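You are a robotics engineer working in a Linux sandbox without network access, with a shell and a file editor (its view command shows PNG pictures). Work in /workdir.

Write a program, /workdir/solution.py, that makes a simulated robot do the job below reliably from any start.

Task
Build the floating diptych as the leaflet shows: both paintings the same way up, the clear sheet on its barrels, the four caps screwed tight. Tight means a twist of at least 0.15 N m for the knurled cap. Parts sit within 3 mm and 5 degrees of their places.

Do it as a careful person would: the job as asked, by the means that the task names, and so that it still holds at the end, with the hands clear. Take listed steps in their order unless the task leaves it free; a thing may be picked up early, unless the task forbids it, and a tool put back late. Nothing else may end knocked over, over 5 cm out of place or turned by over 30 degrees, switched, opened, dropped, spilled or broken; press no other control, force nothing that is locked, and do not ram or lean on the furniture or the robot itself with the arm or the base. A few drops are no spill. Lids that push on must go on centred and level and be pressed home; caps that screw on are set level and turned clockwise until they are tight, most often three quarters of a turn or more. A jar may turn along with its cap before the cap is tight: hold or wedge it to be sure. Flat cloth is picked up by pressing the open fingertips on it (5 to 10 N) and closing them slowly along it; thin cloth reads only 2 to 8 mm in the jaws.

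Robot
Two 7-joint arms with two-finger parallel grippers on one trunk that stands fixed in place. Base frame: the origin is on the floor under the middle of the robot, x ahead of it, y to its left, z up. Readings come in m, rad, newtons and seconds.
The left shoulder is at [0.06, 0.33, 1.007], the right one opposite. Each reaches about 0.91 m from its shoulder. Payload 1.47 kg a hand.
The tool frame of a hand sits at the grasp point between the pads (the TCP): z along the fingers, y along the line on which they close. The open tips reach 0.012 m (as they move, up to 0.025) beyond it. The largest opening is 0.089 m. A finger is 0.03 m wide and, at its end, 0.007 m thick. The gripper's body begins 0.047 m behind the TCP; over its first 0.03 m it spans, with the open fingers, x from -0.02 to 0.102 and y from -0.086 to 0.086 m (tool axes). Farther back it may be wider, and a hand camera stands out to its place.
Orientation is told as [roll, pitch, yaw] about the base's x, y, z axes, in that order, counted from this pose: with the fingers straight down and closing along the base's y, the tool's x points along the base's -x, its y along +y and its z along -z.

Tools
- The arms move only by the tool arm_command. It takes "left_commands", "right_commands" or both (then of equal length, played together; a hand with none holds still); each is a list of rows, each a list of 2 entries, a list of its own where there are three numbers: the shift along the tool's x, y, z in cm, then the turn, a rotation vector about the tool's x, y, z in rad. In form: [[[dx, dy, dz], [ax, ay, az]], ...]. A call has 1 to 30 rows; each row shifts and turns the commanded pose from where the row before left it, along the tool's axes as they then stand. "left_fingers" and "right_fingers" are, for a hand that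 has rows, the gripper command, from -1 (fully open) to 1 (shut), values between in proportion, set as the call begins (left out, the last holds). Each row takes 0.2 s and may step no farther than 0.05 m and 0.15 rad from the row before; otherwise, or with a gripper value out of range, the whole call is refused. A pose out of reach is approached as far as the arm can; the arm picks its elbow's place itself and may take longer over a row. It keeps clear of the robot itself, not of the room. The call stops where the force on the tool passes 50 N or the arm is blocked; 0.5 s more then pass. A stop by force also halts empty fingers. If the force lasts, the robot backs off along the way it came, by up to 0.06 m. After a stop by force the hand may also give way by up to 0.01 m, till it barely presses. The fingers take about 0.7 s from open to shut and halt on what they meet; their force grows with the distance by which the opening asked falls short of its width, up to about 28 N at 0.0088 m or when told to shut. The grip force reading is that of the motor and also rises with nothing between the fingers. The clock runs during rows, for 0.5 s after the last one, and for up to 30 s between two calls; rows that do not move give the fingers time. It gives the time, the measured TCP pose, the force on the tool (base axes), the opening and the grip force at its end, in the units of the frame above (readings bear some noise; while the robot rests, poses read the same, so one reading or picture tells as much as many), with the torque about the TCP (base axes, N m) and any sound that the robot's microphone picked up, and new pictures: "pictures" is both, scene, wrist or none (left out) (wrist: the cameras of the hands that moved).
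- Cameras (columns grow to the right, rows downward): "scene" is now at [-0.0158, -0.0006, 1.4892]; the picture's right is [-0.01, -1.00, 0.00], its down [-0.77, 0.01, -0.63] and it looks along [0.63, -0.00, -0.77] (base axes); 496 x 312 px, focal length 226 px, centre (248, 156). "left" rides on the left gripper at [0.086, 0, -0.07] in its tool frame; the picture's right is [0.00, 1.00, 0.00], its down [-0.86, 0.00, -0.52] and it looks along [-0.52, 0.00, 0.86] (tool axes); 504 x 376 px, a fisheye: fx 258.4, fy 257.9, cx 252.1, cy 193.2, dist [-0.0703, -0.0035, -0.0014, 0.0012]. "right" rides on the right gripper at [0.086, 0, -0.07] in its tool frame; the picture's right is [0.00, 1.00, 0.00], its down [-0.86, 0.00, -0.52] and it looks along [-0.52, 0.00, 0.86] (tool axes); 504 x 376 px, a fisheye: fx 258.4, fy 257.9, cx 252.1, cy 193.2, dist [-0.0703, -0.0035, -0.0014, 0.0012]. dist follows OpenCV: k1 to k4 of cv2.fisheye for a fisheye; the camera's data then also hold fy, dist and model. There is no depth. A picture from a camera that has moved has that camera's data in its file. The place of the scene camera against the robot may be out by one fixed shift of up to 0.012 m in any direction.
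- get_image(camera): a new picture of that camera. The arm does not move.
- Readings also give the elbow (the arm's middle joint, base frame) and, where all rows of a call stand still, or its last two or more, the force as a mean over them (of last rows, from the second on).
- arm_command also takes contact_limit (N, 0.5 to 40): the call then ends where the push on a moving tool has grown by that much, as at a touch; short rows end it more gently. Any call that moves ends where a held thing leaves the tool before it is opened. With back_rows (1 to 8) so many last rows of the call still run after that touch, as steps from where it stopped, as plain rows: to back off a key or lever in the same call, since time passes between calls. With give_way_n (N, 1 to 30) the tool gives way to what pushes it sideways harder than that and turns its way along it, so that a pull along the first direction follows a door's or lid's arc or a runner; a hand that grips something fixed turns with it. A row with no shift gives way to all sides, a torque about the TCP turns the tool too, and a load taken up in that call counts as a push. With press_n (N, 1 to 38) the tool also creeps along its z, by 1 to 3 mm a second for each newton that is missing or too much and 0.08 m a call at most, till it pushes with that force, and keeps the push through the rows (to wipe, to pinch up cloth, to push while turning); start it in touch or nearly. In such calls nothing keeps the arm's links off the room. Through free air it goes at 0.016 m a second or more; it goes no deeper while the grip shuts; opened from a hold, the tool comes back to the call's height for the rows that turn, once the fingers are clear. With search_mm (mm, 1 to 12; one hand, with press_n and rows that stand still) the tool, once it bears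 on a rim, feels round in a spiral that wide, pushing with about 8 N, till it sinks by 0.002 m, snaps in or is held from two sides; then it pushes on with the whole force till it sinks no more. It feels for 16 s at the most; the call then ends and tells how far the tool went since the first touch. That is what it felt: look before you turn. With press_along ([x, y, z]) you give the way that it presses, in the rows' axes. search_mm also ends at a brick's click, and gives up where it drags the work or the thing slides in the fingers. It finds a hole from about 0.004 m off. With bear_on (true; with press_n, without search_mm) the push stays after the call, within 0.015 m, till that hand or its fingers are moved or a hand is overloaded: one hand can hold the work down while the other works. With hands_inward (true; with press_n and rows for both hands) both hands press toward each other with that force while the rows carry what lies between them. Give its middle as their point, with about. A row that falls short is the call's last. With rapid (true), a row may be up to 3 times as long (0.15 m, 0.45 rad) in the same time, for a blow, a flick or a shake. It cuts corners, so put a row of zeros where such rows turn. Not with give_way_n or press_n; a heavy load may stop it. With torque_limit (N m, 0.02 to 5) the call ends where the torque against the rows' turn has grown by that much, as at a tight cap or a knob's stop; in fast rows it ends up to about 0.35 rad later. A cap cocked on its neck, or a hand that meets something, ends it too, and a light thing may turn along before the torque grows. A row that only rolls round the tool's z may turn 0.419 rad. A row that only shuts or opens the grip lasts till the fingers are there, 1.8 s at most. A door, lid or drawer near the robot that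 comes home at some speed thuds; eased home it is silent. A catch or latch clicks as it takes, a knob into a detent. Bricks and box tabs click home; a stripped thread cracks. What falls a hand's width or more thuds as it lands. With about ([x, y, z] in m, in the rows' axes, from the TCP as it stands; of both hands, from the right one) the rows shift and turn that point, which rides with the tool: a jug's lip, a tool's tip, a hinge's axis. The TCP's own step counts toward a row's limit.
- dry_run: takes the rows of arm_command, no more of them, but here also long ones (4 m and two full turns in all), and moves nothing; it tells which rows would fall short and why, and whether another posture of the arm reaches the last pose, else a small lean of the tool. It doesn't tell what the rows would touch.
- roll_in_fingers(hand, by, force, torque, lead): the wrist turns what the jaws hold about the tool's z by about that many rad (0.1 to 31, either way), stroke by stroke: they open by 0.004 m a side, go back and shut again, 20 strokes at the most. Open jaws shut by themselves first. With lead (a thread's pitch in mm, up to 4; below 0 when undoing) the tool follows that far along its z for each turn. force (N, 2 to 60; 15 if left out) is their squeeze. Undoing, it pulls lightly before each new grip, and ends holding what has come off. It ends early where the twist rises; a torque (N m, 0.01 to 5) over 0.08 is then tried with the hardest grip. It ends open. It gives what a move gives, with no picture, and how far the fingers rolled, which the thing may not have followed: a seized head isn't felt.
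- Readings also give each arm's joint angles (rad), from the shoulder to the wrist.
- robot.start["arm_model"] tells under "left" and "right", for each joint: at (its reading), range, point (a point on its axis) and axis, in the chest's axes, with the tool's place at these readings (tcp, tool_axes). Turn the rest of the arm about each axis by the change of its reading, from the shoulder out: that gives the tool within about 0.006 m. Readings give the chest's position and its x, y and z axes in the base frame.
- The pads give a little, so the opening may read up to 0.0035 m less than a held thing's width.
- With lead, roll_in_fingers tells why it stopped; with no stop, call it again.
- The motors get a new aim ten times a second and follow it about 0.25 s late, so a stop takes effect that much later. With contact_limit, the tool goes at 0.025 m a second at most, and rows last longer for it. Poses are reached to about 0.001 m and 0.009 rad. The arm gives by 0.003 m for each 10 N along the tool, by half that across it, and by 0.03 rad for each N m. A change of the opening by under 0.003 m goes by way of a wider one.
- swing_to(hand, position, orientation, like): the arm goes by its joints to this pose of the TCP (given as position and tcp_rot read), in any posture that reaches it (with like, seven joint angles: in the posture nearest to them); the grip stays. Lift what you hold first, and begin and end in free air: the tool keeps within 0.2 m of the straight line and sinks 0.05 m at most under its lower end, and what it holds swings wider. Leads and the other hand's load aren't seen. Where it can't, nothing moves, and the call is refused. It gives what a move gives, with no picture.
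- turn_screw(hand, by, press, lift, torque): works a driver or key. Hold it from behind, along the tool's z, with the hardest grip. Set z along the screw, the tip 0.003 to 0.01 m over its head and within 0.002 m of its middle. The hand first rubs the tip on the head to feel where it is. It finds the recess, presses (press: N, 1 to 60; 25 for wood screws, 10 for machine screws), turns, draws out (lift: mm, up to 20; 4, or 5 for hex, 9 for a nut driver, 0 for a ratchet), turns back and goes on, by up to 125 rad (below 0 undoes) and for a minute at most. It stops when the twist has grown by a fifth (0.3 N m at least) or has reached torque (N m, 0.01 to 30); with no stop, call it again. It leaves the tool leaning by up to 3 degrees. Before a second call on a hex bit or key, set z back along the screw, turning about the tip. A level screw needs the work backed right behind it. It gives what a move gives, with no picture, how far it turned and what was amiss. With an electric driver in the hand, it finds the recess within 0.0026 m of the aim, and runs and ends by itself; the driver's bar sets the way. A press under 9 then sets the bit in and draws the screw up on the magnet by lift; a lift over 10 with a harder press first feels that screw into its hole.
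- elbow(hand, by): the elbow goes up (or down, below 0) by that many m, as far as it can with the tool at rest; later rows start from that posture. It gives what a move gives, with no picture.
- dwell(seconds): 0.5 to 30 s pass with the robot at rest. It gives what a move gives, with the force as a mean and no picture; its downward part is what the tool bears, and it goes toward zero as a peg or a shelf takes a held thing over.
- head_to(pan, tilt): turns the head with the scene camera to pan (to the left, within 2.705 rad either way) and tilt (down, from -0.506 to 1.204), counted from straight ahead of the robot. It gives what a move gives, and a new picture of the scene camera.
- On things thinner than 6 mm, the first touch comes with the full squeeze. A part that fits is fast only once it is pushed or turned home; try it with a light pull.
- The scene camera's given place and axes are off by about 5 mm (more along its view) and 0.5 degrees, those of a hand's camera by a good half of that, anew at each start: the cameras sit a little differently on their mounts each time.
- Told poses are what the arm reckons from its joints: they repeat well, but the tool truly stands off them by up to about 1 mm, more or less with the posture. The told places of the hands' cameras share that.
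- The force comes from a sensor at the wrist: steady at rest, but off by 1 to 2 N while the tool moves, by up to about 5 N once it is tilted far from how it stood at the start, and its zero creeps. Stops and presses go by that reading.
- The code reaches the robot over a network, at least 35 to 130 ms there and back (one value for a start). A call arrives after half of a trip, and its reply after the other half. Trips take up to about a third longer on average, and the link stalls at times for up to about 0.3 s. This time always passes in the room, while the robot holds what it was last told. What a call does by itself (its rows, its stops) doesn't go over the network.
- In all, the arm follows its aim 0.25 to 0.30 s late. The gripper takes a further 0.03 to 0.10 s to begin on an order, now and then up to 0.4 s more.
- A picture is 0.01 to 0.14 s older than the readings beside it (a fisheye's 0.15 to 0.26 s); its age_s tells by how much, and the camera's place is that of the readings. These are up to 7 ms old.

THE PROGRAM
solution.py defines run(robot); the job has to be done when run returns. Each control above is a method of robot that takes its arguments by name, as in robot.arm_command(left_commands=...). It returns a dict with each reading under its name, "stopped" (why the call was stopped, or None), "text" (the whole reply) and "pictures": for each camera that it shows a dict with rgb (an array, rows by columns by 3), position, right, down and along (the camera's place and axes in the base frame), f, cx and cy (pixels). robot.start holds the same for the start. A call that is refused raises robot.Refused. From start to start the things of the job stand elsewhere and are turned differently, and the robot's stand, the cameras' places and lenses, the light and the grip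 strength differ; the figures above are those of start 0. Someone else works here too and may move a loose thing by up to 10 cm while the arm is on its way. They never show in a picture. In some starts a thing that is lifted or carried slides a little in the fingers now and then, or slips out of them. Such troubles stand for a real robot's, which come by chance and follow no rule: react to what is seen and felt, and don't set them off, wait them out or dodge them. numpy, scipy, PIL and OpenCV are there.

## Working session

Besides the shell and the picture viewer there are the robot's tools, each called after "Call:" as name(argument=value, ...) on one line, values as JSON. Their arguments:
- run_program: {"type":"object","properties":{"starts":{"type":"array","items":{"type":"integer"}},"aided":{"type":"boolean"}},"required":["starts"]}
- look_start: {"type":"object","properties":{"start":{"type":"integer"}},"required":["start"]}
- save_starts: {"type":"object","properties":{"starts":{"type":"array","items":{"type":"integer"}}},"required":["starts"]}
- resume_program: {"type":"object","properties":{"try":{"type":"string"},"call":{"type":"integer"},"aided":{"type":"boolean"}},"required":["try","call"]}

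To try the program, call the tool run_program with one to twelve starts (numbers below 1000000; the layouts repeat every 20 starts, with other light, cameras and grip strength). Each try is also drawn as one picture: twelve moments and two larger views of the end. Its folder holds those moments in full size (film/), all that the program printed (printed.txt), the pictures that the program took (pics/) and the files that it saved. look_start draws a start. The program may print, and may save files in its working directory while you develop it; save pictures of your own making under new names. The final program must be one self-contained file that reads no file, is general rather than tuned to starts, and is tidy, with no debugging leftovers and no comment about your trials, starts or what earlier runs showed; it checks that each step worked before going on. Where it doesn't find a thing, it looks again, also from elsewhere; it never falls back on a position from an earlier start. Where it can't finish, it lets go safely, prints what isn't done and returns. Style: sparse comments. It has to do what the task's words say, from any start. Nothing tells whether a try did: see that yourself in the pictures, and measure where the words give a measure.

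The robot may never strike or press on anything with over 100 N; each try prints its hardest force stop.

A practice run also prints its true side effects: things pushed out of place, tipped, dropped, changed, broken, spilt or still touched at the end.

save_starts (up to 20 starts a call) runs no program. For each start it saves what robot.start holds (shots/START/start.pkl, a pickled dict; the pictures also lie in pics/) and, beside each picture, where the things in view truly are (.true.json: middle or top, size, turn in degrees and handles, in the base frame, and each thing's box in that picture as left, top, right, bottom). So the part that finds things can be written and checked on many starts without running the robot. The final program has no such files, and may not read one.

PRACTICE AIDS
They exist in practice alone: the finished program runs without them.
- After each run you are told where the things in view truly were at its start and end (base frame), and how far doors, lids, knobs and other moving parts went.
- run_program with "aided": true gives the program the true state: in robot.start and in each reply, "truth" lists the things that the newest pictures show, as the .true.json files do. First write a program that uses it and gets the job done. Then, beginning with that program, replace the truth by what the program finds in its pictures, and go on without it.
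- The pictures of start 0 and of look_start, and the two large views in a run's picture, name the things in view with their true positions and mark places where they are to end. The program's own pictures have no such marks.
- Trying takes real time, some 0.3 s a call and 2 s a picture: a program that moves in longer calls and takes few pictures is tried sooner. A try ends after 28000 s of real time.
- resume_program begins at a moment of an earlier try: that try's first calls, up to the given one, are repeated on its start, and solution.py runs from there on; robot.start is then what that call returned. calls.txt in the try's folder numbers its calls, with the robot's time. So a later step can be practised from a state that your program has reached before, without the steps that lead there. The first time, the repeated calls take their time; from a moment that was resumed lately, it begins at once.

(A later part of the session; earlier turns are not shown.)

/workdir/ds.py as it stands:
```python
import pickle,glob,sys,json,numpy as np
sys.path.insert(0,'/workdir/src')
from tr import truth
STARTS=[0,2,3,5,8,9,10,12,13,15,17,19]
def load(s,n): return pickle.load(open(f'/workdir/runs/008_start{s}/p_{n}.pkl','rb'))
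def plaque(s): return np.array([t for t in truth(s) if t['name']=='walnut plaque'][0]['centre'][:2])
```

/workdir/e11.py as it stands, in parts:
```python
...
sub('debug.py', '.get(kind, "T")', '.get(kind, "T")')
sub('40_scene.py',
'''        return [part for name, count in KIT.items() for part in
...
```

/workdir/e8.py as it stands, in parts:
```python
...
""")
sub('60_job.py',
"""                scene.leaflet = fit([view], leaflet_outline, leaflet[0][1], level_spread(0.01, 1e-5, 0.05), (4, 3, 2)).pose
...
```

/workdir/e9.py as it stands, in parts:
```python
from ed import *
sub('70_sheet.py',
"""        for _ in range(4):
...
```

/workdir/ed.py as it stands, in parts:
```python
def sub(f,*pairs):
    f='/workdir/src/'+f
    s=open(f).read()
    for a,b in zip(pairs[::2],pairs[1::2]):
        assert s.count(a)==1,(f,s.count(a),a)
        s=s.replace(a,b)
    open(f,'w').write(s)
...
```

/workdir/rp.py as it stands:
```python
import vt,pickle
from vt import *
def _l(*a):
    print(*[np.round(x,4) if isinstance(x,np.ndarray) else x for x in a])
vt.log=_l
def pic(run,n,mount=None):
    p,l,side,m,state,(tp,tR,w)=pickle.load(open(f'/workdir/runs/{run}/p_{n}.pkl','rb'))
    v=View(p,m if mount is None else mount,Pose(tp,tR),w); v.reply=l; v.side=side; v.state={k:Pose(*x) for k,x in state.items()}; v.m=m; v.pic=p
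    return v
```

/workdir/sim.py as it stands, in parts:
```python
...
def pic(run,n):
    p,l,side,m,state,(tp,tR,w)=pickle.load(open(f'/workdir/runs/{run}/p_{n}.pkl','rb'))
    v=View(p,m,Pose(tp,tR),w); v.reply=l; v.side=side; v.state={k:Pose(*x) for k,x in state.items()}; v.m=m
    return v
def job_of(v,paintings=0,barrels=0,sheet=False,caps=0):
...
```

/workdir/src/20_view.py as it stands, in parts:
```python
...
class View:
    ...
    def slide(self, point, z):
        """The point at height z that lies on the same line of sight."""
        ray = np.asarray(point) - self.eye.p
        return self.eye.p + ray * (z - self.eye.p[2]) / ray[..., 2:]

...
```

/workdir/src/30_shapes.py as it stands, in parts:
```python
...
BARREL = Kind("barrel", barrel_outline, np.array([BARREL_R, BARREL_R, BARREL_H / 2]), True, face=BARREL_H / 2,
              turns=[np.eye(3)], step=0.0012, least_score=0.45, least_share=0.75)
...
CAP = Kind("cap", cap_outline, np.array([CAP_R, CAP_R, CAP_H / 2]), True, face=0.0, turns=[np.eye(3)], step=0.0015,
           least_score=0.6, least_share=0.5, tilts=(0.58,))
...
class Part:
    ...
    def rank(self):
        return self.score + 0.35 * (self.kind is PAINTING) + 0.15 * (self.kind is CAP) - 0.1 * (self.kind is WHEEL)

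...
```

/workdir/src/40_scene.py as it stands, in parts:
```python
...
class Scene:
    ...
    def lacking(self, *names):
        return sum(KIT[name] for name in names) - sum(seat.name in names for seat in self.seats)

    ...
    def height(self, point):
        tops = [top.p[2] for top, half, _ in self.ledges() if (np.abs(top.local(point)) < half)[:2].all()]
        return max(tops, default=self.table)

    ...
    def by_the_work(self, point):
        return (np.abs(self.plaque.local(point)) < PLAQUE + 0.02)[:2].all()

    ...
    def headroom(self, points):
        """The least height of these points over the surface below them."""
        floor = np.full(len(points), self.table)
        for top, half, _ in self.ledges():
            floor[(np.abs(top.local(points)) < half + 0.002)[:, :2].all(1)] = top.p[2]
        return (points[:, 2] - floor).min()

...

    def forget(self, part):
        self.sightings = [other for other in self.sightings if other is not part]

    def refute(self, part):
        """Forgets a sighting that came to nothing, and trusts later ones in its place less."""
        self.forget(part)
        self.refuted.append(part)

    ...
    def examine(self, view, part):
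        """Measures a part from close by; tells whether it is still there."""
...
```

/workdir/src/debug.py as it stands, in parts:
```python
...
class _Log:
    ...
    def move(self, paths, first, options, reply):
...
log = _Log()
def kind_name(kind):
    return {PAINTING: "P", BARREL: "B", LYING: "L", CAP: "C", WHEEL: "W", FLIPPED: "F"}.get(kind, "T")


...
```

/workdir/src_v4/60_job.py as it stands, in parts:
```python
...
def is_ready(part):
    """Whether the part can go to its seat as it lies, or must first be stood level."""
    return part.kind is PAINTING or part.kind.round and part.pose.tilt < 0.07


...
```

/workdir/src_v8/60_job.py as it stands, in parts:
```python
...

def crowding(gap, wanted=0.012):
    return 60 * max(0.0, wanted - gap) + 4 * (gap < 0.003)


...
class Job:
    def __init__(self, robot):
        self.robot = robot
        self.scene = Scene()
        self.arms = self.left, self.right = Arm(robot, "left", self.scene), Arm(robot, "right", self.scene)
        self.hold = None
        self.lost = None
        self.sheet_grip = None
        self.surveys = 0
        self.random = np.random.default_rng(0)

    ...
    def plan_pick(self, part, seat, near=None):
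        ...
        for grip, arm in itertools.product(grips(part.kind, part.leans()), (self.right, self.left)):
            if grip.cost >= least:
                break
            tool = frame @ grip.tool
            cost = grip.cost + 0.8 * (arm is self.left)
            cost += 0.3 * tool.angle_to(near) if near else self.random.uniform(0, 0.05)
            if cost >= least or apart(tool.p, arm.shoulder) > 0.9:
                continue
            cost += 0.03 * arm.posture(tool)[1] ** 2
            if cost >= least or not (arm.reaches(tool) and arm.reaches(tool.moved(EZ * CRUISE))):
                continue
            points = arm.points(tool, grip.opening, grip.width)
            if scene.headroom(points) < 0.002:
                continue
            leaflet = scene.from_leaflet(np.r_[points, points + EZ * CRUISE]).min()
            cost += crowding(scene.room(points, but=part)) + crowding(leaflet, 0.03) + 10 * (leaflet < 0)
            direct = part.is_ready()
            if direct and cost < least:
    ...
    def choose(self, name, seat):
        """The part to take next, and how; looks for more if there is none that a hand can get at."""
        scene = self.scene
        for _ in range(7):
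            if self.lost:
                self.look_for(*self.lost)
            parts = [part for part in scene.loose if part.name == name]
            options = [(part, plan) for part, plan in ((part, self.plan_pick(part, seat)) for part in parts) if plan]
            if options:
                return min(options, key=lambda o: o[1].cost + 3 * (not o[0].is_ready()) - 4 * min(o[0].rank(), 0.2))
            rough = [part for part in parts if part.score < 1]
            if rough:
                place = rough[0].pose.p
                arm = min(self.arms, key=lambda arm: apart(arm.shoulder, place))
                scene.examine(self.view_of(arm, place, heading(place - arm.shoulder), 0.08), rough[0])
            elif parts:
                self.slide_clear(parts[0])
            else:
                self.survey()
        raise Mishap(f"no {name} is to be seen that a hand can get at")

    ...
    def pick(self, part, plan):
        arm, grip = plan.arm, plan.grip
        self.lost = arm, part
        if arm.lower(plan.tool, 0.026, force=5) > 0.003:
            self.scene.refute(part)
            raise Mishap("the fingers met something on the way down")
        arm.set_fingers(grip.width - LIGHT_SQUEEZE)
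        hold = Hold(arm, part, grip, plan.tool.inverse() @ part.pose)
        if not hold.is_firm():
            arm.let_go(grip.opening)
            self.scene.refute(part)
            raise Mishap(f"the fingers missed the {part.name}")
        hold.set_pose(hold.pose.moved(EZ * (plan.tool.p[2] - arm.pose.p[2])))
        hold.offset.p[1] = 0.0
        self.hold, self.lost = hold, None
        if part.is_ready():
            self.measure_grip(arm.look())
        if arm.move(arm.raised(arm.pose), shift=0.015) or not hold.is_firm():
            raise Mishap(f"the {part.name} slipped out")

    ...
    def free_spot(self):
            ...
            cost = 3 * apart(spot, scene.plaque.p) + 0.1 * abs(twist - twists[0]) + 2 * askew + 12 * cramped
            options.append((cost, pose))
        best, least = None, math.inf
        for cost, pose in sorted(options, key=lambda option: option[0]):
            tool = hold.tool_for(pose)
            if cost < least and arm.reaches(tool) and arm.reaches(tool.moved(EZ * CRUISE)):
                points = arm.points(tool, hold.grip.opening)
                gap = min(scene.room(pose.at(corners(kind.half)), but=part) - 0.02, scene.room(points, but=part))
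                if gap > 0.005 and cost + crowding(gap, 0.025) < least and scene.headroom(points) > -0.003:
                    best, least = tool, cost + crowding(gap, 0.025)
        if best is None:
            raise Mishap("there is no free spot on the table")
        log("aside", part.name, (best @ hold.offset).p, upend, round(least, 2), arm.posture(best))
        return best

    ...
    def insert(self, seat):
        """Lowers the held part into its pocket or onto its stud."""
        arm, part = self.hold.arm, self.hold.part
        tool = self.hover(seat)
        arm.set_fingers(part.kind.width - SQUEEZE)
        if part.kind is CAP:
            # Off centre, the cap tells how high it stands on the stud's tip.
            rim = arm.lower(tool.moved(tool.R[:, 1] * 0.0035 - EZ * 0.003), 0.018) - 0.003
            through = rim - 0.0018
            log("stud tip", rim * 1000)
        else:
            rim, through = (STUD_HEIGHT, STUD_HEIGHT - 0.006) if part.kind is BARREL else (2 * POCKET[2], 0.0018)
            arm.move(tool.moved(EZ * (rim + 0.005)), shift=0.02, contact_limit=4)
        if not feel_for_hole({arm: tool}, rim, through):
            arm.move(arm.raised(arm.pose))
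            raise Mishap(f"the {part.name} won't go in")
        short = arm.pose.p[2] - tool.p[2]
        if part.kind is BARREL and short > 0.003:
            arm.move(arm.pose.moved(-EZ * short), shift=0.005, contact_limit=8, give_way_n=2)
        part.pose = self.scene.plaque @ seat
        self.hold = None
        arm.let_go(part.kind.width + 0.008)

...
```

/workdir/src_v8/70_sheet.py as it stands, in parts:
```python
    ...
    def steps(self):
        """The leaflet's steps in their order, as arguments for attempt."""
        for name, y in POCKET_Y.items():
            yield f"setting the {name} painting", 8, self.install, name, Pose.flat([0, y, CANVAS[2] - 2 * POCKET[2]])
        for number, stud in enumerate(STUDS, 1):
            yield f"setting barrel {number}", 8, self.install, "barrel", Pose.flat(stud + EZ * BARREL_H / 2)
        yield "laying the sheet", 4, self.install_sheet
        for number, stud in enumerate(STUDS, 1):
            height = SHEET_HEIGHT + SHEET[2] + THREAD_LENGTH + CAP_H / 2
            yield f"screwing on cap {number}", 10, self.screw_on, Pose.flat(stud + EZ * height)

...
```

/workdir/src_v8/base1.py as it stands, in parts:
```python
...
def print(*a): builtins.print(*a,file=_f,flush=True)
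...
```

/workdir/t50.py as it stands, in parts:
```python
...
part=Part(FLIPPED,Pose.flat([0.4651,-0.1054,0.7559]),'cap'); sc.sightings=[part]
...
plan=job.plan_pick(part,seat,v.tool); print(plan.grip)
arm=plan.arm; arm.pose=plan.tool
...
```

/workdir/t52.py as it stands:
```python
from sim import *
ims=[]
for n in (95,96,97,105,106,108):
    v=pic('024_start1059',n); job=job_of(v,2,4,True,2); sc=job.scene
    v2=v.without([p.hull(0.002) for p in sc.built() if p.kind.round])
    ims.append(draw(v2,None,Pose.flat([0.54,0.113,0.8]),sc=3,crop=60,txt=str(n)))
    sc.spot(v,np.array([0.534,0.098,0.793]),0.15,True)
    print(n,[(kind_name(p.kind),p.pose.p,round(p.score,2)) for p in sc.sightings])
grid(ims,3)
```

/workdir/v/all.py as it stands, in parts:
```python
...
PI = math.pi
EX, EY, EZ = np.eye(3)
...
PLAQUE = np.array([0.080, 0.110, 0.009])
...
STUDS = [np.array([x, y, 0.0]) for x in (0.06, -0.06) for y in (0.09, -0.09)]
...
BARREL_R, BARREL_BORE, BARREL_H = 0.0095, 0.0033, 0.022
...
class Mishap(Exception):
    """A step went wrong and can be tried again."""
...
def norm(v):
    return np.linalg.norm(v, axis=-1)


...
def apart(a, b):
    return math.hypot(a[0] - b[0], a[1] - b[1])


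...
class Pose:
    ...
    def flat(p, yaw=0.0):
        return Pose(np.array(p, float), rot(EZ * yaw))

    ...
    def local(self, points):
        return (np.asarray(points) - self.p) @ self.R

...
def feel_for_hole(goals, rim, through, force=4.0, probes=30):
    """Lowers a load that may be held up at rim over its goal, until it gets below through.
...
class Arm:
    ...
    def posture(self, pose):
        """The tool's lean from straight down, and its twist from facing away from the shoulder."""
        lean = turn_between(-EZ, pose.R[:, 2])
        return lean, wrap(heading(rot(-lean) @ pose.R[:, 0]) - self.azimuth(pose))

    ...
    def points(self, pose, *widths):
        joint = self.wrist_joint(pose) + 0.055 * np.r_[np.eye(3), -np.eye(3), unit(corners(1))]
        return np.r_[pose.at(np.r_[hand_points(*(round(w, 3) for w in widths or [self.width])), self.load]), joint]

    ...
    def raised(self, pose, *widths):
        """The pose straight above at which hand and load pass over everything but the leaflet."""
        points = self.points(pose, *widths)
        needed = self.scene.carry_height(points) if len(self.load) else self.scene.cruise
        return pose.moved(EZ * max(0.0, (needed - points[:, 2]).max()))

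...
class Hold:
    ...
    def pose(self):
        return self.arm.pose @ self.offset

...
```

```bash
cd /workdir && cat > t58.py <<'EOF'
from sim import *
import time,sys
log.on=False
cases=pickle.load(open('stray.pkl','rb'))
want={('016_start1034','barrel',90):(2,),('024_start1048','barrel',90):(),('024_start1054','barrel',55):(),('024_start1055','barrel',90):(),
      ('024_start1059','cap',27):(),('024_start1041','cap',21):(),('024_start1059','cap',0):(),('016_start1034','cap',0):(),('016_start1020','cap',0):(),('016_start1032','cap',0):()}
def scene_for(v,name):
    T=v.reply['truth']; job=job_of(v,2,4 if name=='cap' else 0,name=='cap'); sc=job.scene
    pl=[t for t in T if t['name'].endswith('plaque')]
    if pl:
        yaw=min((math.radians(pl[0]['yaw'])+k*PI/2 for k in range(-4,5)),key=abs)
        sc.plaque=Pose.flat([*pl[0]['centre'][:2],sc.plaque.p[2]],yaw) if apart(pl[0]['centre'],sc.plaque.p)>0.004 else sc.plaque
    for t in T:
        q=sc.plaque.local(np.array(t['centre']))
        for s in STUDS:
            if apart(q,s)<0.004 and t.get('tilt',0)%180<5:
                if 'barrel' in t['name'] and name=='barrel': sc.seats.append(Part(BARREL,Pose.flat(s+EZ*BARREL_H/2),'barrel'))
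                if 'cap' in t['name'] and name=='cap': sc.seats.append(Part(CAP,Pose.flat(s+EZ*0.033),'cap'))
    return job
if __name__=='__main__':
  for run,name,c,tilt,ns in cases:
    if (run,name,tilt) not in want or c[2]<0.77: continue
    for n in ns[:9]:
        v=pic(run,n); job=scene_for(v,name); sc=job.scene; t0=time.time()
        if not sc.by_the_work(c) or min(apart(sc.plaque.local(c),s) for s in STUDS)<0.004 and tilt==0 or sc.lacking(name)==0: continue
        T=[t for t in v.reply['truth'] if name in t['name']]
        spot=np.r_[c[:2]+[0.01,-0.01],sc.height(c)]
        for on in (False,True): sc.spot(v,spot,0.15,on)
        def err(p): return min(norm(v.slide(p.pose.p,t['centre'][2])-t['centre']) for t in T)*1000
        out=[]
        for p in sorted(sc.sightings,key=Part.rank,reverse=True):
            if p.name!=name or not sc.by_the_work(p.pose.p): continue
            s='%s%s %.2f'%('*' if err(p)<6 else '',kind_name(p.kind),p.score)
            if sc.examine(v,p): s+='>%s %s t%.0f'%(kind_name(p.kind),np.round((p.pose.p-min((t['centre'] for t in T),key=lambda x:apart(x,p.pose.p)))*1000).astype(int),p.pose.tilt*57)
            out.append(s)
        print(run[-4:],n,name,tilt,'d%.0f'%(norm(v.eye.p-c)*1000),'%.1fs'%(time.time()-t0),' | '.join(out))
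EOF
python - <<'EOF'
from sim import *
v=pic('024_start1059',107); print([(t['name'],t['yaw']) for t in v.reply['truth']])
EOF
python t58.py
```

```text
[('summer painting', -90.0), ('evening painting', -90.0), ('clear cover sheet', -90.0), ('spacer barrel', -43.0), ('spacer barrel', -132.0), ('spacer barrel', -48.0), ('spacer barrel', 164.0), ('knurled cap', 170.0), ('knurled cap', 16.0), ('knurled cap', 61.0), ('knurled cap', 126.0), ('blue work board', -90.0), ('walnut plaque', -90.0), ('diptych leaflet', -87.0)]Traceback (most recent call last):
  File "/workdir/t58.py", line 34, in <module>
    if sc.examine(v,p): s+='>%s %s t%.0f'%(kind_name(p.kind),np.round((p.pose.p-min((t['centre'] for t in T),key=lambda x:apart(x,p.pose.p)))*1000).astype(int),p.pose.tilt*57)
       ~~~~~~~~~~^^^^^
  File "/workdir/v/all.py", line 869, in examine
    kinds = [kind for kind in self.kinds_left(self.by_the_work(part.pose.p))
                              ~~~~~~~~~~~~~~~^^^^^^^^^^^^^^^^^^^^^^^^^^^^^^^
  File "/workdir/v/all.py", line 768, in kinds_left
    return kinds + [CAP, WHEEL] + [TUMBLED_CAP if self.sheet_on else TUMBLED_BARREL] * on_plaque
                                  ~~~~~~~~~~~~~~~~~~~~~~~~~~~~~~~~~~~~~~~~~~~~~~~~~~~^~~~~~~~~~~
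TypeError: can't multiply sequence by non-int of type 'numpy.bool'
```

```bash
cd /workdir && cat vt.py | head -20; python t40.py > v/t40_new.txt 2>&1; cut -c1-200 v/t40_new.txt; echo; cut -c1-200 v/t40_old.txt
```

```text
import glob,sys,os
sys.path.insert(0,'/workdir')
for f in sorted(glob.glob('/workdir/src/[1-4]*_*.py')): exec(compile(open(f).read(),f,'exec'))
from ds import *
from PIL import Image
np.set_printoptions(precision=2,suppress=True,linewidth=170)
def tool_of(l,h): return Pose(np.array(l[h+'_position']),Rotation.from_euler('xyz',l[h+'_tcp_rot']).as_matrix()@tool_axes(PI))
def mk(p,l,h='right',mount=None):
    if 'dist' not in p: return View(p)
    return View(p,mount,tool_of(l,h),l[h+'_width'])
def draw(v,outline,pose,sc=2,crop=None,reach=2,txt=''):
    im=v.image.copy(); im[v.clear==0]=im[v.clear==0]*0.7+[50,0,0]
    im=cv2.resize(im.clip(0,255).astype(np.uint8),None,fx=sc,fy=sc,interpolation=cv2.INTER_CUBIC)
    if outline is not None:
        local,normal,found,w=find_edges(v,pose,outline,reach)
        uv=v.project(pose.at(local)); r=((found-uv)*normal).sum(1)
        for a,ri,wi in zip(uv,r,w):
            cv2.circle(im,tuple(((a+0.5)*sc-0.5).round().astype(int).tolist()),1,(0,255,0) if abs(ri)<0.9 and wi>0.15 else (255,0,0),-1)
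    if crop:
        c=((v.project(pose.p)+0.5)*sc).round().astype(int); k=crop*sc
011_start42 10 PPBBBBCCCC 15 miss [] false [] 3.7
011_start44 10 PPBBBBCCCC 14 miss [('knurled cap', (0.596, -0.133, 0.756))] false [('C', [0.59, -0.12], 0.2)] 3.8
011_start46 10 PPBBBBCCC 14 miss [('knurled cap', (0.385, -0.378, 0.747))] false [] 3.8
011_start52 10 PPBBBLCCC 11 miss [('spacer barrel', (0.534, -0.332, 0.749)), ('knurled cap', (0.673, -0.31, 0.756))] false [('L', [0.67, -0.31], 0.31)] 3.6
011_start58 10 PPBBBBCC 13 miss [('knurled cap', (0.354, -0.096, 0.756)), ('knurled cap', (0.45, -0.306, 0.756))] false [] 3.6
011_start59 10 PPBBBLCCCC 19 miss [('spacer barrel', (0.361, -0.173, 0.749))] false [('L', [0.45, 0.04], 0.15)] 3.7
011_start60 10 PPBBBLCCCC 13 miss [('spacer barrel', (0.794, -0.33, 0.749))] false [('L', [0.7, -0.31], 0.24)] 3.5
011_start63 10 PPBBBLCCCC 15 miss [('spacer barrel', (0.439, -0.437, 0.749))] false [('L', [0.52, -0.27], 0.16)] 3.7
014_start41 10 PPBBBBCCCC 12 miss [('evening painting', (0.725, -0.136, 0.747))] false [('P', [0.49, 0.01], 0.01)] 3.6
014_start42 10 PPBBBBCCCC 16 miss [] false [] 3.6
014_start52 10 PPBBBLCCCC 11 miss [('spacer barrel', (0.534, -0.332, 0.749))] false [('L', [0.63, -0.17], 0.23)] 3.7
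014_start59 10 PPBBBLCCCC 15 miss [('spacer barrel', (0.361, -0.173, 0.749))] false [('L', [0.69, -0.32], 0.15)] 3.6
014_start60 10 PPBBBLCCCC 14 miss [('spacer barrel', (0.794, -0.33, 0.749))] false [('L', [0.7, -0.31], 0.26)] 3.4
014_start63 10 PPBBBLCCCC 15 miss [('spacer barrel', (0.439, -0.437, 0.749))] false [('L', [0.53, -0.27], 0.21)] 3.5
015_start1002 10 PPBBBBCC 14 miss [('knurled cap', (0.665, -0.416, 0.756)), ('knurled cap', (0.541, -0.401, 0.756))] false [] 3.7
015_start1006 10 PPBBBBCCCC 15 miss [] false [] 3.8
015_start1010 10 PBBBBCCC 10 miss [('evening painting', (0.617, -0.395, 0.747)), ('knurled cap', (0.444, -0.371, 0.747))] false [] 3.9
015_start1016 10 PPBBBBCCCC 13 miss [] false [] 3.9

011_start42 10 PPBBBBCCCC 15 miss [] false [] 3.4
011_start44 10 PPBBBBCCCC 14 miss [('knurled cap', (0.596, -0.133, 0.756))] false [('C', [0.59, -0.12], 0.2)] 3.5
011_start46 10 PPBBBBCCC 14 miss [('knurled cap', (0.385, -0.378, 0.747))] false [] 3.5
011_start52 10 PPBBBLCCC 11 miss [('spacer barrel', (0.534, -0.332, 0.749)), ('knurled cap', (0.673, -0.31, 0.756))] false [('L', [0.67, -0.31], 0.31)] 3.2
011_start58 10 PPBBBBCC 13 miss [('knurled cap', (0.354, -0.096, 0.756)), ('knurled cap', (0.45, -0.306, 0.756))] false [] 3.3
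011_start59 10 PPBBBLCCCC 19 miss [('spacer barrel', (0.361, -0.173, 0.749))] false [('L', [0.45, 0.04], 0.15)] 3.4
011_start60 10 PPBBBLCCCC 13 miss [('spacer barrel', (0.794, -0.33, 0.749))] false [('L', [0.7, -0.31], 0.24)] 3.4
011_start63 10 PPBBBLCCCC 15 miss [('spacer barrel', (0.439, -0.437, 0.749))] false [('L', [0.52, -0.27], 0.16)] 3.5
014_start41 10 PPBBBBCCCC 12 miss [('evening painting', (0.725, -0.136, 0.747))] false [('P', [0.49, 0.01], 0.01)] 3.4
014_start42 10 PPBBBBCCCC 16 miss [] false [] 3.6
014_start52 10 PPBBBLCCCC 11 miss [('spacer barrel', (0.534, -0.332, 0.749))] false [('L', [0.63, -0.17], 0.23)] 3.6
014_start59 10 PPBBBLCCCC 15 miss [('spacer barrel', (0.361, -0.173, 0.749))] false [('L', [0.69, -0.32], 0.15)] 3.6
014_start60 10 PPBBBLCCCC 14 miss [('spacer barrel', (0.794, -0.33, 0.749))] false [('L', [0.7, -0.31], 0.26)] 3.5
014_start63 10 PPBBBLCCCC 15 miss [('spacer barrel', (0.439, -0.437, 0.749))] false [('L', [0.53, -0.27], 0.21)] 3.6
015_start1002 10 PPBBBBCC 14 miss [('knurled cap', (0.665, -0.416, 0.756)), ('knurled cap', (0.541, -0.401, 0.756))] false [] 3.5
015_start1006 10 PPBBBBCCCC 15 miss [] false [] 3.4
015_start1010 10 PBBBBCCC 10 miss [('evening painting', (0.617, -0.395, 0.747)), ('knurled cap', (0.444, -0.371, 0.747))] false [] 3.5
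015_start1016 10 PPBBBBCCCC 13 miss [] false [] 3.5
```

```bash
cd /workdir && python - <<'EOF'
from ed import *
sub('40_scene.py',"        return (np.abs(self.plaque.local(point)) < PLAQUE + 0.02)[:2].all()","        return all((np.abs(self.plaque.local(point)) < PLAQUE + 0.02)[:2])")
EOF
python t58.py
```

```text
1020 223 cap 0 d219 1.0s *C 0.20>C [0 0 0] t0 | W 0.07>C [0 0 0] t0
1020 226 cap 0 d206 0.6s *T 0.33>T [0 0 0] t4
1020 233 cap 0 d242 0.6s *C 0.15>C [0 0 0] t0
1020 239 cap 0 d224 0.8s *C 0.04>T [0 4 0] t42 | W 0.00>W [-21 -35   6] t6
1020 244 cap 0 d246 0.7s *C 0.16>C [0 0 0] t0
1020 252 cap 0 d247 0.5s *T 0.06>T [0 3 2] t47
1020 257 cap 0 d237 0.6s *C 0.14>C [1 0 0] t0
1020 263 cap 0 d229 0.7s *C 0.16>C [1 0 0] t0
1020 270 cap 0 d152 0.6s *C 0.02>C [0 1 0] t0
1032 58 cap 0 d222 0.6s *C 0.24>C [-2 -2 -1] t0
1032 61 cap 0 d218 0.6s *C 0.04>C [-18 -20 -62] t0
1032 63 cap 0 d185 0.9s *C 0.18>C [ 0 -1 -1] t0 | W 0.01>W [29 -2  4] t6
1032 64 cap 0 d136 0.6s *C 0.22>C [-1  0 -1] t0
1032 67 cap 0 d188 0.7s *C 0.20>C [-1 -1 -1] t0
1032 68 cap 0 d157 0.6s *C 0.24>C [-1  0 -1] t0
1032 69 cap 0 d185 0.7s *C 0.21>C [-1 -1 -1] t0
1032 70 cap 0 d200 0.7s *C 0.23>C [-1 -1 -1] t0
1032 76 cap 0 d252 0.7s *C 0.18>C [-1 -2 -1] t0
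1032 90 cap 0 d238 0.2s 
1032 91 cap 0 d248 0.6s *C 0.14>C [ 0  1 -1] t0
1032 96 cap 0 d158 0.7s *C 0.17>T [-2 -2 -2] t28
1034 27 barrel 90 d206 1.5s *T 0.29>T [-2 -1 -2] t84 | B 0.05>W [-33   2  19] t0
1034 34 barrel 90 d194 1.4s L 0.14 | B 0.01
1034 35 barrel 90 d190 0.7s 
1034 38 barrel 90 d171 1.6s *L 0.28>L [1 1 0] t0 | B 0.00>W [ 13 -17   1] t0
1034 42 barrel 90 d150 1.1s *L 0.32>L [-1 -1  0] t0
1034 184 cap 0 d197 0.7s *C 0.14>T [-2  0  0] t32
1034 189 cap 0 d259 0.7s *C 0.18>C [-2  0  0] t0
1034 193 cap 0 d217 0.9s *C 0.17>C [0 0 0] t0 | T 0.03>W [-25 -16 -56] t0
1034 194 cap 0 d195 0.7s *W 0.03>C [0 1 0] t0
1034 195 cap 0 d216 0.7s *C 0.11>C [0 1 0] t0
1034 196 cap 0 d210 0.7s *C 0.21>C [-1  1  0] t0
1034 199 cap 0 d201 1.1s *C 0.22>C [0 1 0] t0 | W 0.03>T [-51  55 -39] t41
1034 201 cap 0 d253 1.0s *C 0.15>C [ 1 -1  0] t0 | *W 0.00>W [2 7 5] t0
1034 202 cap 0 d233 0.7s *T 0.09>C [ 0 -2  0] t0
1041 90 cap 21 d212 0.6s *C 0.17>T [-2  0 -3] t17
1048 52 barrel 90 d236 1.1s *L 0.26>L [-1 -1  0] t0
1048 53 barrel 90 d174 1.7s *T 0.45>L [-1  0  0] t0 | L 0.12>L [-18 -39   9] t0 | L 0.06>L [-18  24  11] t0
1054 46 barrel 55 d229 1.3s *T 0.03>T [-1  0 -1] t55 | B 0.00
1054 47 barrel 55 d221 1.0s B 0.11>T [-2  4  5] t54
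1054 48 barrel 55 d239 1.8s *T 0.07>T [-1  2 -2] t51 | T 0.04>T [-25   1  -4] t66 | L 0.01
1054 52 barrel 55 d258 1.6s *T 0.36>T [ 1  0 -3] t42 | B 0.05
1054 62 barrel 55 d211 1.5s *T 0.35>T [ 1  1 -1] t48 | L 0.05>L [-32  -1  -6] t0
1054 64 barrel 55 d210 1.6s *T 0.28>T [ 1  1 -2] t45 | B 0.01
1054 65 barrel 55 d204 1.6s *T 0.32>T [ 1  1 -1] t47 | B 0.01
1054 66 barrel 55 d153 1.4s *T 0.12>T [0 2 1] t55 | L 0.08
1054 71 barrel 55 d163 1.6s L 0.04 | B 0.02>L [-129  -94  -24] t0
1055 56 barrel 90 d236 1.2s *L 0.23>L [0 0 1] t0
1055 57 barrel 90 d176 1.2s *T 0.22>L [0 0 1] t0
1055 58 barrel 90 d230 1.5s *L 0.35>L [0 0 1] t0 | B 0.00
1055 59 barrel 90 d227 1.1s *L 0.31>L [ 0 -1  1] t0
1055 60 barrel 90 d208 2.3s B 0.04 | B 0.01 | B 0.01 | B 0.00
1059 92 cap 0 d204 0.7s *C 0.17>C [0 1 0] t0
1059 93 cap 0 d139 0.7s *C 0.20>C [0 1 0] t0
1059 95 cap 0 d205 0.9s *C 0.14>C [0 1 0] t0 | W 0.03>W [ 0 23  5] t0
1059 96 cap 0 d214 0.7s *C 0.16>C [-1  1  0] t0
1059 97 cap 0 d221 1.2s *C 0.25>C [-1  1  0] t0 | *C 0.06>C [-1  1  0] t0
1059 105 cap 0 d163 0.9s *C 0.07>T [0 2 1] t1 | W 0.01>W [-11  22   5] t0
1059 106 cap 0 d125 1.6s *C 0.10>T [-1 -1 -2] t25 | *T 0.24>C [0 1 0] t0 | *C 0.03>W [-31 -16 -44] t0
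1059 107 cap 0 d179 1.1s *T 0.30>W [0 1 0] t0 | *C 0.10>C [-1  1  0] t0
1059 108 cap 0 d205 1.9s *T 0.31>W [0 1 0] t0 | *T 0.25>T [-2 -1  0] t34 | *C 0.08>W [0 1 0] t0 | W 0.05>W [-3 26  6] t4
1059 109 cap 0 d132 1.6s *T 0.33>T [-2 -1 -3] t23 | *T 0.32>W [0 1 0] t0 | *C 0.05>W [-25 -17 -44] t0
1059 110 cap 0 d128 1.1s *C 0.12>C [-1  0  0] t0 | *T 0.23>T [-1  0  0] t27
1059 111 cap 0 d118 1.5s *C 0.24>C [0 1 0] t0 | *C 0.12>T [-1  0 -2] t23 | *C 0.02
1059 112 cap 0 d116 1.1s *C 0.22>C [-1  1  0] t0 | *C 0.15>T [-1  1 -1] t22
1059 113 cap 0 d194 1.1s *C 0.19>C [-1  1  0] t0 | *T 0.10>T [-4 -4 -3] t28
1059 114 cap 0 d242 1.1s W 0.01>W [29 22  5] t11 | *W 0.00>W [-48   2 -44] t0 | W 0.00>W [29 10  5] t0
1059 107 cap 27 d180 1.1s *T 0.32>W [0 1 0] t0 | *C 0.03>C [-1  1  0] t0
1059 108 cap 27 d215 1.8s *T 0.29>W [0 1 0] t0 | *T 0.26>T [-2  0  1] t34 | *C 0.08>W [0 1 0] t0 | W 0.02>W [-3 26  6] t4
1059 109 cap 27 d138 1.5s *T 0.32>W [0 1 0] t0 | *T 0.20>T [-2 -1 -2] t23 | *C 0.05>W [-25 -17 -44] t0
1059 110 cap 27 d142 1.1s *T 0.24>C [-1  0  0] t0 | *T 0.19>T [-1 -1 -1] t26
1059 111 cap 27 d118 1.5s *C 0.21>T [-1  0 -2] t23 | *C 0.20>C [0 1 0] t0 | *C 0.01
1059 112 cap 27 d112 1.1s *C 0.25>C [-1  1  0] t0 | *C 0.18>T [-1  1 -1] t21
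1059 113 cap 27 d213 1.1s *C 0.12>C [-1  1  0] t0 | *T 0.08>T [-4 -4 -3] t26
1059 117 cap 27 d189 1.7s *C 0.22>C [-1  1  0] t0 | *C 0.12>W [-1  0  0] t0 | C 0.04>C [-5  5 -5] t0
1059 118 cap 27 d219 1.3s *C 0.05>C [-1  1  0] t0 | *W 0.13>C [ 4  8 -5] t0
1059 119 cap 27 d167 2.0s *C 0.01>W [-1  2  0] t0 | *W 0.08>C [-1  1  0] t0 | W 0.08 | W 0.00>W [-15  26   4] t3
1059 120 cap 27 d188 0.2s 
1059 121 cap 27 d113 1.1s *T 0.37>C [0 0 0] t0 | *W 0.15>T [-1  0 -2] t26
1059 122 cap 27 d167 1.4s *T 0.20>T [-1  0 -1] t27 | *W 0.01>W [-1  6  5] t0 | W 0.00
1059 128 cap 27 d140 0.7s *T 0.18>T [1 1 0] t28
1059 129 cap 27 d180 1.2s *T 0.18>T [ 0 -1 -1] t27 | *C 0.02>C [0 0 0] t0
1059 130 cap 27 d194 0.3s 
```

```bash
cd /workdir && cat > e12.py <<'EOF'
from ed import *
sub('60_job.py',
"        self.sheet_grip = None\n        self.surveys = 0\n",
"        self.blocked = []\n        self.sheet_grip = None\n        self.surveys = 0\n",
'''            cost += 0.03 * arm.posture(tool)[1] ** 2
''',
'''            cost += 0.03 * arm.posture(tool)[1] ** 2 + 3 * sum(is_alike(tool, old) for old in self.blocked)
''',
'''def crowding(gap, wanted=0.012):''',
'''def is_alike(a, b):
    """Whether two tool poses put the fingers in the same places."""
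    return norm(a.p - b.p) < 0.008 and abs(a.R[:, 1] @ b.R[:, 1]) > 0.96


def crowding(gap, wanted=0.012):''',
'''            if options:
                return min(options, key=lambda o: o[1].cost + 3 * (not o[0].is_ready()) - 4 * min(o[0].rank(), 0.2))
''',
'''            if options:
                return min(options, key=lambda option: option[1].cost - scene.appeal(option[0]))
''',
'''            self.scene.refute(part)
            raise Mishap("the fingers met something on the way down")
''',
'''            self.scene.refute(part)
            self.blocked.append(plan.tool)
            raise Mishap("the fingers met something on the way down")
''',
'''                if gap > 0.005 and cost + crowding(gap, 0.025) < least and scene.headroom(points) > -0.003:
''',
'''                level_ground = scene.headroom(points) > points[:, 2].min() - scene.height(pose.p) - 0.001
                if gap > 0.005 and level_ground and cost + crowding(gap, 0.025) < least:
''',
'''        if not feel_for_hole({arm: tool}, rim, through):
            arm.move(arm.raised(arm.pose))
            raise Mishap(f"the {part.name} won't go in")
''',
'''        if part.kind is CAP and rim > 0.008 or not feel_for_hole({arm: tool}, rim, through):
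            arm.move(arm.raised(arm.pose))
            self.lost = arm, Part(part.kind, self.scene.plaque @ seat, part.name)
            raise Mishap(f"the {part.name} won't go in")
''')
sub('40_scene.py',
'''    def forget(self, part):''',
'''    def appeal(self, part):
        """Clear sightings of parts that lie ready come first, but for one that lies in the way on the work."""
        in_the_way = self.height(part.pose.p) > self.board.p[2] + 0.001 and part.score > 0.15
        return 4 * min(part.rank(), 0.2) + 3 * part.is_ready() + 10 * in_the_way

    def forget(self, part):''')
sub('70_sheet.py', 'painting", 8, self', 'painting", 12, self', '{number}", 8, self', '{number}", 12, self', '{number}", 10, self', '{number}", 14, self')
EOF
python e12.py && cat t50.py && python t50.py && python t52.py | tail -5; python build.py && python chk.py | grep -v "unused local"; grep -h "stud tip" runs/0{19,23}_*/log.txt | awk '{print $4}' | sort -n | sed -n '1p;2p;3p;$p'
```

```text
from sim import *
v=pic('024_start1048',108); job=job_of(v,2,4,True,3); sc=job.scene
part=Part(FLIPPED,Pose.flat([0.4651,-0.1054,0.7559]),'cap'); sc.sightings=[part]
seat=Pose.flat(STUDS[3]+EZ*0.036)
plan=job.plan_pick(part,seat,v.tool); print(plan.grip)
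arm=plan.arm; arm.pose=plan.tool
job.hold=h=Hold(arm,part,plan.grip,plan.tool.inverse()@part.pose); h.set_pose(h.pose)
pitch=min(h.grip.pitch+1.4,1.2)
pose=Pose(np.array([0.46,-0.15,0]),tool_axes(1.5,pitch)@h.offset.R); pose.p[2]=sc.board.p[2]+CAP.extent(pose.R,EZ)
tool=h.tool_for(pose); pts=arm.points(tool,h.grip.opening)
i=pts[:,2].argmin(); print('headroom',sc.headroom(pts),tool.local(pts[i]),pose.p,pose.R)
try: job.free_spot()
except Mishap as e: print(e)
Grip(cost=0.0, tool=Pose(p=array([0.0059, 0.0034, 0.0234]), R=array([[ 0.8563,  0.5   , -0.1294],
       [ 0.4944, -0.866 , -0.0747],
       [-0.1494,  0.    , -0.9888]])), pitch=-0.15, width=0.025, opening=0.042, upends=True, askew=False)
headroom -0.004464244200380163 [-0.0191  0.0046  0.0336] [ 0.46   -0.15    0.7626] [[ 0.5122 -0.8561 -0.069 ]
 [ 0.1538  0.1705 -0.9733]
 [ 0.845   0.4879  0.219 ]]
aside cap [ 0.4648 -0.105   0.7626] True 0.54 (array([ 1.0314,  0.6134, -0.    ]), 2.0907277318606354)
96 [('C', array([0.5451, 0.118 , 0.7997]), 0.15)]
97 [('C', array([0.5451, 0.118 , 0.7997]), 0.24)]
105 [('C', array([0.5454, 0.1165, 0.7997]), 0.02), ('W', array([0.4719, 0.0528, 0.7612]), 0.05), ('W', array([0.4558, 0.0412, 0.7612]), 0.02)]
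106 [('T', array([0.5215, 0.1061, 0.8044]), 0.29)]
108 [('W', array([0.6421, 0.1368, 0.8072]), 0.02), ('T', array([0.5198, 0.1045, 0.8017]), 0.31), ('T', array([0.5465, 0.1174, 0.8002]), 0.23)]
2028 lines
unused globals []
long lines 17
-0.663
-0.5745
0.4171
5.594
```

```bash
cd /workdir && grep -h "stud tip" runs/0{19,23}_*/log.txt | awk '{print $4}' | sort -n | head -12 | tr '\n' ' '; echo; for f in runs/0{19,23}_*/log.txt; do awk -v f=$f '/stud tip/ && $4<2.5 {print f, $0}' $f; done
```

```text
-0.663 -0.5745 0.4171 3.399 3.507 3.585 3.587 3.594 3.594 3.599 3.601 3.684 
runs/023_start110/log.txt 231 stud tip -0.663
runs/023_start111/log.txt 210 stud tip 0.4171
runs/023_start112/log.txt 215 stud tip -0.5745
```

```bash
cd /workdir && for a in "110 224 245" "111 203 222" "112 208 228"; do set -- $a; echo "== $1"; awk -v a=$2 -v b=$3 '$1>=a && $1<=b' runs/023_start$1/log.txt | grep -v "^[0-9]*    pic" | cut -c1-210; done
```

```text
== 110
224    move ((r [0.3901 -0.2173 0.8162] (-0.2 -0.6 0.4) 1 (0.4 -0.2 -1.5) 0.0252 q (0.96 -0.27 -0.59)))  408.1 
225    move ((r [0.6410 0.2109 0.8855] (-1 1.3 -0.2) 4 (0.1 -0.1 -1) 0.0252 q (1.06 1.07 -0.65)))  413 
226 grip air [0.7586 -0.1790 0.0096] 0.48 13 | [1.2 -0.0 -4.9] [-0.0001 -0.0043 -0.0000] 0.75 21
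226 SLID
226 plaque [-0.4790 0.5202 -0.0000] 0.0052 1 32
227    move ((r [0.6426 0.2104 0.8899] (0.3 -0.4 -0.7) 4 (0.2 -0.1 -1.1) 0.0252 q (1.05 1.06 -0.64)))  414.3 
228 grip air [0.1579 0.0161 -0.0715] 0.93 25 | [0.9 -0.0 -2.5] [-0.0001 -0.0032 -0.0000] 0.93 27
228 plaque [0.3873 -0.8987 0.0000] 0.0053 1 30
228 stud [0.4400 0.3683 0.0000] 0.93 13
229    move ((r [0.6426 0.2104 0.8897] (0 0 -0.2) 0 (0.5 -0.1 -1.2) 0.0252 q (1.05 1.06 -0.64)))  416 
230    move ((r [0.6446 0.2075 0.8481] (-0.5 0 0.5) 3 (0.7 0.2 -1.4) 0.0252 q (1.07 1.12 -0.66)))  417.3 
231    move ((r [0.6463 0.2074 0.8319] (1.2 -0.1 2.3) 2 (-0.2 -0.4 2.2) 0.0252 q (1.06 1.15 -0.64))) {'contact_limit': 4.0} 419.4 
231 stud tip -0.663
232    move ((r [0.6419 0.2103 0.8319] (-0.7 0.4 2.3) 3 (0.6 -0.1 0.2) 0.0252 q (1.07 1.14 -0.64))) {'contact_limit': 4.0} 421 stopped in row 4 (right hand): TOUCH; the commanded pose now lies on t
232 probe [0.0000 0.0000] [-0.7445 0.3686 -0.6626]
233    move ((r [0.6431 0.2091 0.8317] (-0 -0.6 2.1) 7 (-0.5 -0.8 2) 0.0252 q (1.06 1.14 -0.63))) {'contact_limit': 4.0} 422.5 
233 probe [0.5000 -0.2500] [0.4555 -0.8314 -0.8626]
234    move ((r [0.6436 0.2106 0.8317] (0.5 0.2 2.1) 3 (-0.4 -0.9 3.6) 0.0252 q (1.06 1.15 -0.64))) {'contact_limit': 4.0} 423.9 
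234 probe [0.5000 0.5000] [0.9555 0.6686 -0.8626]
235    move ((r [0.6414 0.2095 0.8315] (-0.5 0.3 1.9) 8 (0.5 0.5 0.3) 0.0252 q (1.07 1.13 -0.64))) {'contact_limit': 4.0} 425.6 stopped in row 4 (right hand): TOUCH; the commanded pose now lies on t
235 probe [-0.7500 -0.7500] [-1.2445 -0.4314 -1.0626]
236    move ((r [0.6429 0.2104 0.8314] (0.3 -0.5 1.8) 6 (0.1 -0.4 2) 0.0252 q (1.06 1.15 -0.64))) {'contact_limit': 4.0} 427 
236 probe [0.0000 1.0000] [0.2555 0.4686 -1.1626]
237    move ((r [0.6417 0.2079 0.8273] (-0.4 -0.8 -2.3) 10 (-0.5 -1 -1.4) 0.0252 q (1.06 1.14 -0.62))) {'contact_limit': 4.0} 428.7 stopped in row 4 (right hand): TOUCH; the commanded pose now lies on t
237 probe [-0.5000 -1.2500] [-0.9 -2.0 -5.3]
238    move ((r [0.6417 0.2090 0.8275] (0 1.1 0.2) 0 (0.1 0 -0.5) 0.0332 q (1.06 1.14 -0.62)))  430.3 
239    move ((r [0.6416 0.2088 0.8477] (-0.1 -0.2 0.2) 0 (0.2 0.1 -0.5) 0.0332 q (1.06 1.11 -0.63)))  431.6 
240 plaque [-0.1945 0.1583 0.0000] 0.0051 1 18
241    move ((r [0.6107 0.1431 0.9340] (-0.2 -0.3 0.2) 10 (0.5 -0.1 -0.4) 0.0887 q (1.02 0.98 -0.7)))  433.3 
242 plaque [0.1184 0.7738 -0.0004] 0.0044 1 145
243    move ((r [0.2979 -0.5282 1.0283] (-2 1.7 1.4) 5 (0.3 0 -0.5) 0.0887 q (0.59 -1.04 -0.81)))  437.9 
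245    move ((r [0.6176 0.2108 0.8797] (-2.7 0.7 -1.2) 6 (0.3 0 -0.5) 0.0887 q (0.71 0.93 0.11)) ((0.71 0.93 0.106 1.045 -0.113 0.775 -0.829) ()))  444.6 
== 111
203    move ((r [0.5311 -0.2227 0.8161] (-1 -0.1 -0.5) 0 (0.5 -0.4 -1.3) 0.0252 q (0.05 0.17 0.18)))  328.8 
204    move ((r [0.6442 0.2080 0.8868] (0.6 -0.3 0.3) 9 (0.5 -0.3 -1.4) 0.0252 q (0.84 0.98 -0.18)))  333.6 
205 grip air [-0.4260 -0.2447 -0.1109] 0.46 13 | [1.4 -0.2 -3.8] [-0.0000 -0.0058 0.0000] 0.82 23
205 SLID
205 plaque [-0.8836 -1.2639 0.0000] -0.0039 1 26
206    move ((r [0.6444 0.2081 0.8903] (0.8 0.2 0) 11 (0.5 -0.4 -1.2) 0.0252 q (0.84 0.98 -0.18)))  335 
207 grip air [0.0060 -0.0091 -0.1059] 0.96 27 | [0.7 0.0 -2.2] [0.0000 -0.0031 0.0000] 0.97 28
207 plaque [0.5859 0.2182 -0.0000] -0.0035 1 27
207 stud [0.6691 0.2115 -0.0000] 1 14
208    move ((r [0.6444 0.2081 0.8901] (0 0 -0.2) 0 (0.5 -0.4 -1.2) 0.0252 q (0.84 0.98 -0.18)))  336.6 
209    move ((r [0.6471 0.2058 0.8480] (-0.1 -0 0.7) 8 (0.3 -0.2 -1.1) 0.0252 q (0.83 1.02 -0.16)))  337.9 
210    move ((r [0.6476 0.2064 0.8327] (0.4 0.6 3.4) 5 (0.5 -0.2 -0.2) 0.0252 q (0.83 1.05 -0.17))) {'contact_limit': 4.0} 340.1 stopped in row 7 (right hand): TOUCH; the commanded pose now lies on t
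210 stud tip 0.4171
211    move ((r [0.6452 0.2081 0.8324] (0.4 -0.2 3.1) 6 (-0.2 -1 2.5) 0.0252 q (0.84 1.04 -0.17)) ((0.836 1.042 -0.168 1.019 0.229 0.635 -0.143) ())) {'contact_limit': 4.0} 341.5 
211 probe [0.0000 0.0000] [0.4158 -0.2225 0.1172]
212    move ((r [0.6428 0.2076 0.8303] (-1.5 -1 1) 7 (-0.1 -1.3 -1.6) 0.0252 q (0.83 1.04 -0.16))) {'contact_limit': 4.0} 343.1 stopped in row 4 (right hand): TOUCH; the commanded pose now lies on t
212 probe [-0.5000 0.2500] [-2.0 -0.7 -2.0]
213    move ((r [0.6433 0.2089 0.8323] (0.5 1.3 2) 5 (0.3 -0.4 -0.5) 0.0331 q (0.83 1.04 -0.16)))  344.7 
214    move ((r [0.6439 0.2080 0.8476] (0.6 -0.9 -0.2) 0 (0.5 -0.3 -0.5) 0.0331 q (0.83 1.02 -0.16)))  345.9 
215 plaque [-0.5009 -0.0552 0.0000] -0.0001 1 15
216    move ((r [0.6116 0.1426 0.9339] (0.4 0.1 -0.4) 4 (0.5 -0.4 -0.2) 0.0888 q (0.8 0.9 -0.2)))  348.3 
217 plaque [0.6515 0.9014 -0.0004] -0.0003 1 146
218    move ((r [0.6217 0.2096 0.8815] (0.2 0.5 0.1) 3 (0.7 -0.4 -0.5) 0.0888 q (0.78 0.94 -0.02)))  351 
219 plaque [-0.5795 -0.4915 -0.0003] -0.0003 1 76
219 seated? cap [0.0730 -0.0192 -0.0000] [-0.0000 0.0000 0.0000] 0.82 33
220    move ((r [0.2979 -0.5304 1.0245] (-2 -0.4 -2.4) 6 (0 -0.1 0) 0.0888 q (-0.09 -0.66 -0.47)) ((-0.093 -0.661 -0.466 2.388 -0.283 1.368 -0.407) ()))  356 
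221    move ((r [0.2999 -0.5301 1.0266] (0 -0.1 -0.3) 5 (0.3 -0.1 0.1) 0.0888 q (-0.09 -0.66 -0.47)))  357.4 
== 112
208    move ((r [0.3603 -0.1304 0.8176] (0.2 0.7 0.2) 0 (0.5 0 -0.3) 0.0252 q (0.33 -0.18 0.19)))  348.1 
209    move ((r [0.6415 0.2078 0.8872] (-0.5 -0.6 -0.2) 5 (0.3 0 -0.7) 0.0252 q (-2.15 -1.01 2.67)))  353.1 
210 grip air [0.1622 0.1815 -0.0814] 0.54 14 | [0.8 0.2 -4.1] [-0.0000 -0.0052 -0.0000] 0.9 26
210 SLID
210 plaque [0.1155 -0.7853 0.0000] 0.0002 1 34
211    move ((r [0.6424 0.2085 0.8911] (0.1 0.2 -0.4) 5 (0.2 0.2 -0.1) 0.0252 q (-2.16 -1.01 2.67)))  354.4 
212 grip air [0.2052 -0.0098 -0.0721] 0.97 28 | [0.9 -0.0 -2.3] [-0.0000 -0.0034 -0.0000] 0.97 29
212 plaque [-0.0158 0.0552 -0.0000] 0.0011 1 31
212 stud [1.2882 -0.4938 -0.0000] 0.91 10
213    move ((r [0.6424 0.2085 0.8915] (0 0 0.4) 0 (0.2 0.2 -0.4) 0.0252 q (-2.16 -1.01 2.67)))  355.9 
214    move ((r [0.6449 0.2058 0.8495] (0.2 -0.1 1) 3 (0.2 -0.1 -0.2) 0.0252 q (-2.16 -1.06 2.68)))  357.2 
215    move ((r [0.6447 0.2054 0.8329] (-0 -0.5 2.4) 7 (0.3 0.2 0.8) 0.0252 q (-2.16 -1.09 2.68))) {'contact_limit': 4.0} 359.3 stopped in row 7 (right hand): TOUCH; the commanded pose now lies on t
215 stud tip -0.5745
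216    move ((r [0.6421 0.2088 0.8329] (-0.1 0.4 2.4) 4 (0.2 -0.4 2.7) 0.0252 q (-2.15 -1.08 2.68))) {'contact_limit': 4.0} 360.7 
216 probe [0.0000 0.0000] [-0.1400 0.4066 -0.5745]
217    move ((r [0.6423 0.2067 0.8287] (-0.2 -0.9 -1.8) 5 (-0.2 -0.6 -3.5) 0.0252 q (-2.15 -1.09 2.68))) {'contact_limit': 4.0} 362.4 stopped in row 4 (right hand): TOUCH; the commanded pose now lies on t
217 probe [0.2500 -0.7500] [0.1 -1.7 -4.8]
218    move ((r [0.6423 0.2077 0.8314] (0 1 2.7) 0 (0.3 0.3 0.3) 0.0325 q (-2.15 -1.09 2.68)))  364 
219    move ((r [0.6421 0.2072 0.8483] (-0.2 -0.5 0.2) 0 (0.2 0 0.2) 0.0325 q (-2.15 -1.06 2.67)))  365.2 
220 plaque [0.3918 -0.0617 -0.0000] -0.0003 1 19
221    move ((r [0.2987 -0.5295 1.0257] (-1.2 0.7 -1.3) 2 (0.5 0.1 0) 0.0325 q (-2.71 0.93 2.37)))  370.1 
223    move ((r [0.6118 0.1419 0.9361] (1.3 -0.3 1.5) 3 (0.3 -0.4 0.4) 0.0888 q (0.62 0.9 0.19)))  378.5 
224 plaque [0.2064 0.8765 -0.0000] -0.0033 1 146
225    move ((r [0.6215 0.2078 0.8813] (0.8 -0.8 -0.4) 7 (0.2 0 0.4) 0.0888 q (0.59 0.95 0.32)))  381.1 
226 plaque [-0.0667 -0.7225 -0.0002] -0.0023 1 76
226 seated? cap [0.4596 -0.3868 -0.0000] [-0.0000 -0.0000 0.0000] 0.8 32
227    move ((r [0.3011 -0.5307 1.0260] (1.2 -0.5 -1) 2 (0.3 0.3 0.3) 0.0888 q (-0.51 -0.57 -0.15)))  386 
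228    move ((l [0.6449 0.2097 0.8798] (-0.3 -0.6 -0.6) 5 (0.3 -0.1 0.2) 0.0417 q (-0.07 0.53 0.34)))  389.2 
```

```bash
cd /workdir && for f in runs/0{15,16,17,18,19,23,24}_*/log.txt; do awk -v f=$f '/stud tip/ && ($4<3 || $4>6) {print f, $0}' $f; done 2>/dev/null; grep -h "stud tip" runs/0{19,23}_*/log.txt | awk '{s+=$4;n++} END{print s/n,n}'; for f in runs/0{19,23}_*/log.txt; do grep -B1 "SLID" $f | grep "grip air" | awk -v f=${f:5:12} '{print f,$0}' | cut -c1-150; done
```

```text
runs/023_start110/log.txt 231 stud tip -0.663
runs/023_start111/log.txt 210 stud tip 0.4171
runs/023_start112/log.txt 215 stud tip -0.5745
runs/024_start1059/log.txt 456 stud tip 10.69
3.81198 78
019_start108 65 grip air [0.1258 1.2005 -0.0468] 0.35 29 | [0.4 -0.1 -5.9] [0.0012 0.0073 0.0047] 0.99 88
023_start110 60 grip air [-1.1915 1.1530 -0.2220] 0.44 39 | [-0.3 -0.2 -6.1] [-0.0011 0.0374 -0.0025] 1 96
023_start110 226 grip air [0.7586 -0.1790 0.0096] 0.48 13 | [1.2 -0.0 -4.9] [-0.0001 -0.0043 -0.0000] 0.75 21
023_start111 205 grip air [-0.4260 -0.2447 -0.1109] 0.46 13 | [1.4 -0.2 -3.8] [-0.0000 -0.0058 0.0000] 0.82 23
023_start112 210 grip air [0.1622 0.1815 -0.0814] 0.54 14 | [0.8 0.2 -4.1] [-0.0000 -0.0052 -0.0000] 0.9 26
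023_start113 73 grip air [-0.0210 -0.8093 -0.1085] 0 0 | [-0.7 -0.1 -6.7] [0.0025 0.0017 0.0019] 1 88
023_start118 62 grip air [0.0539 1.0537 -0.1288] 0.29 25 | [0.2 -0.2 -4.6] [0.0008 -0.0038 0.0024] 0.99 87
```

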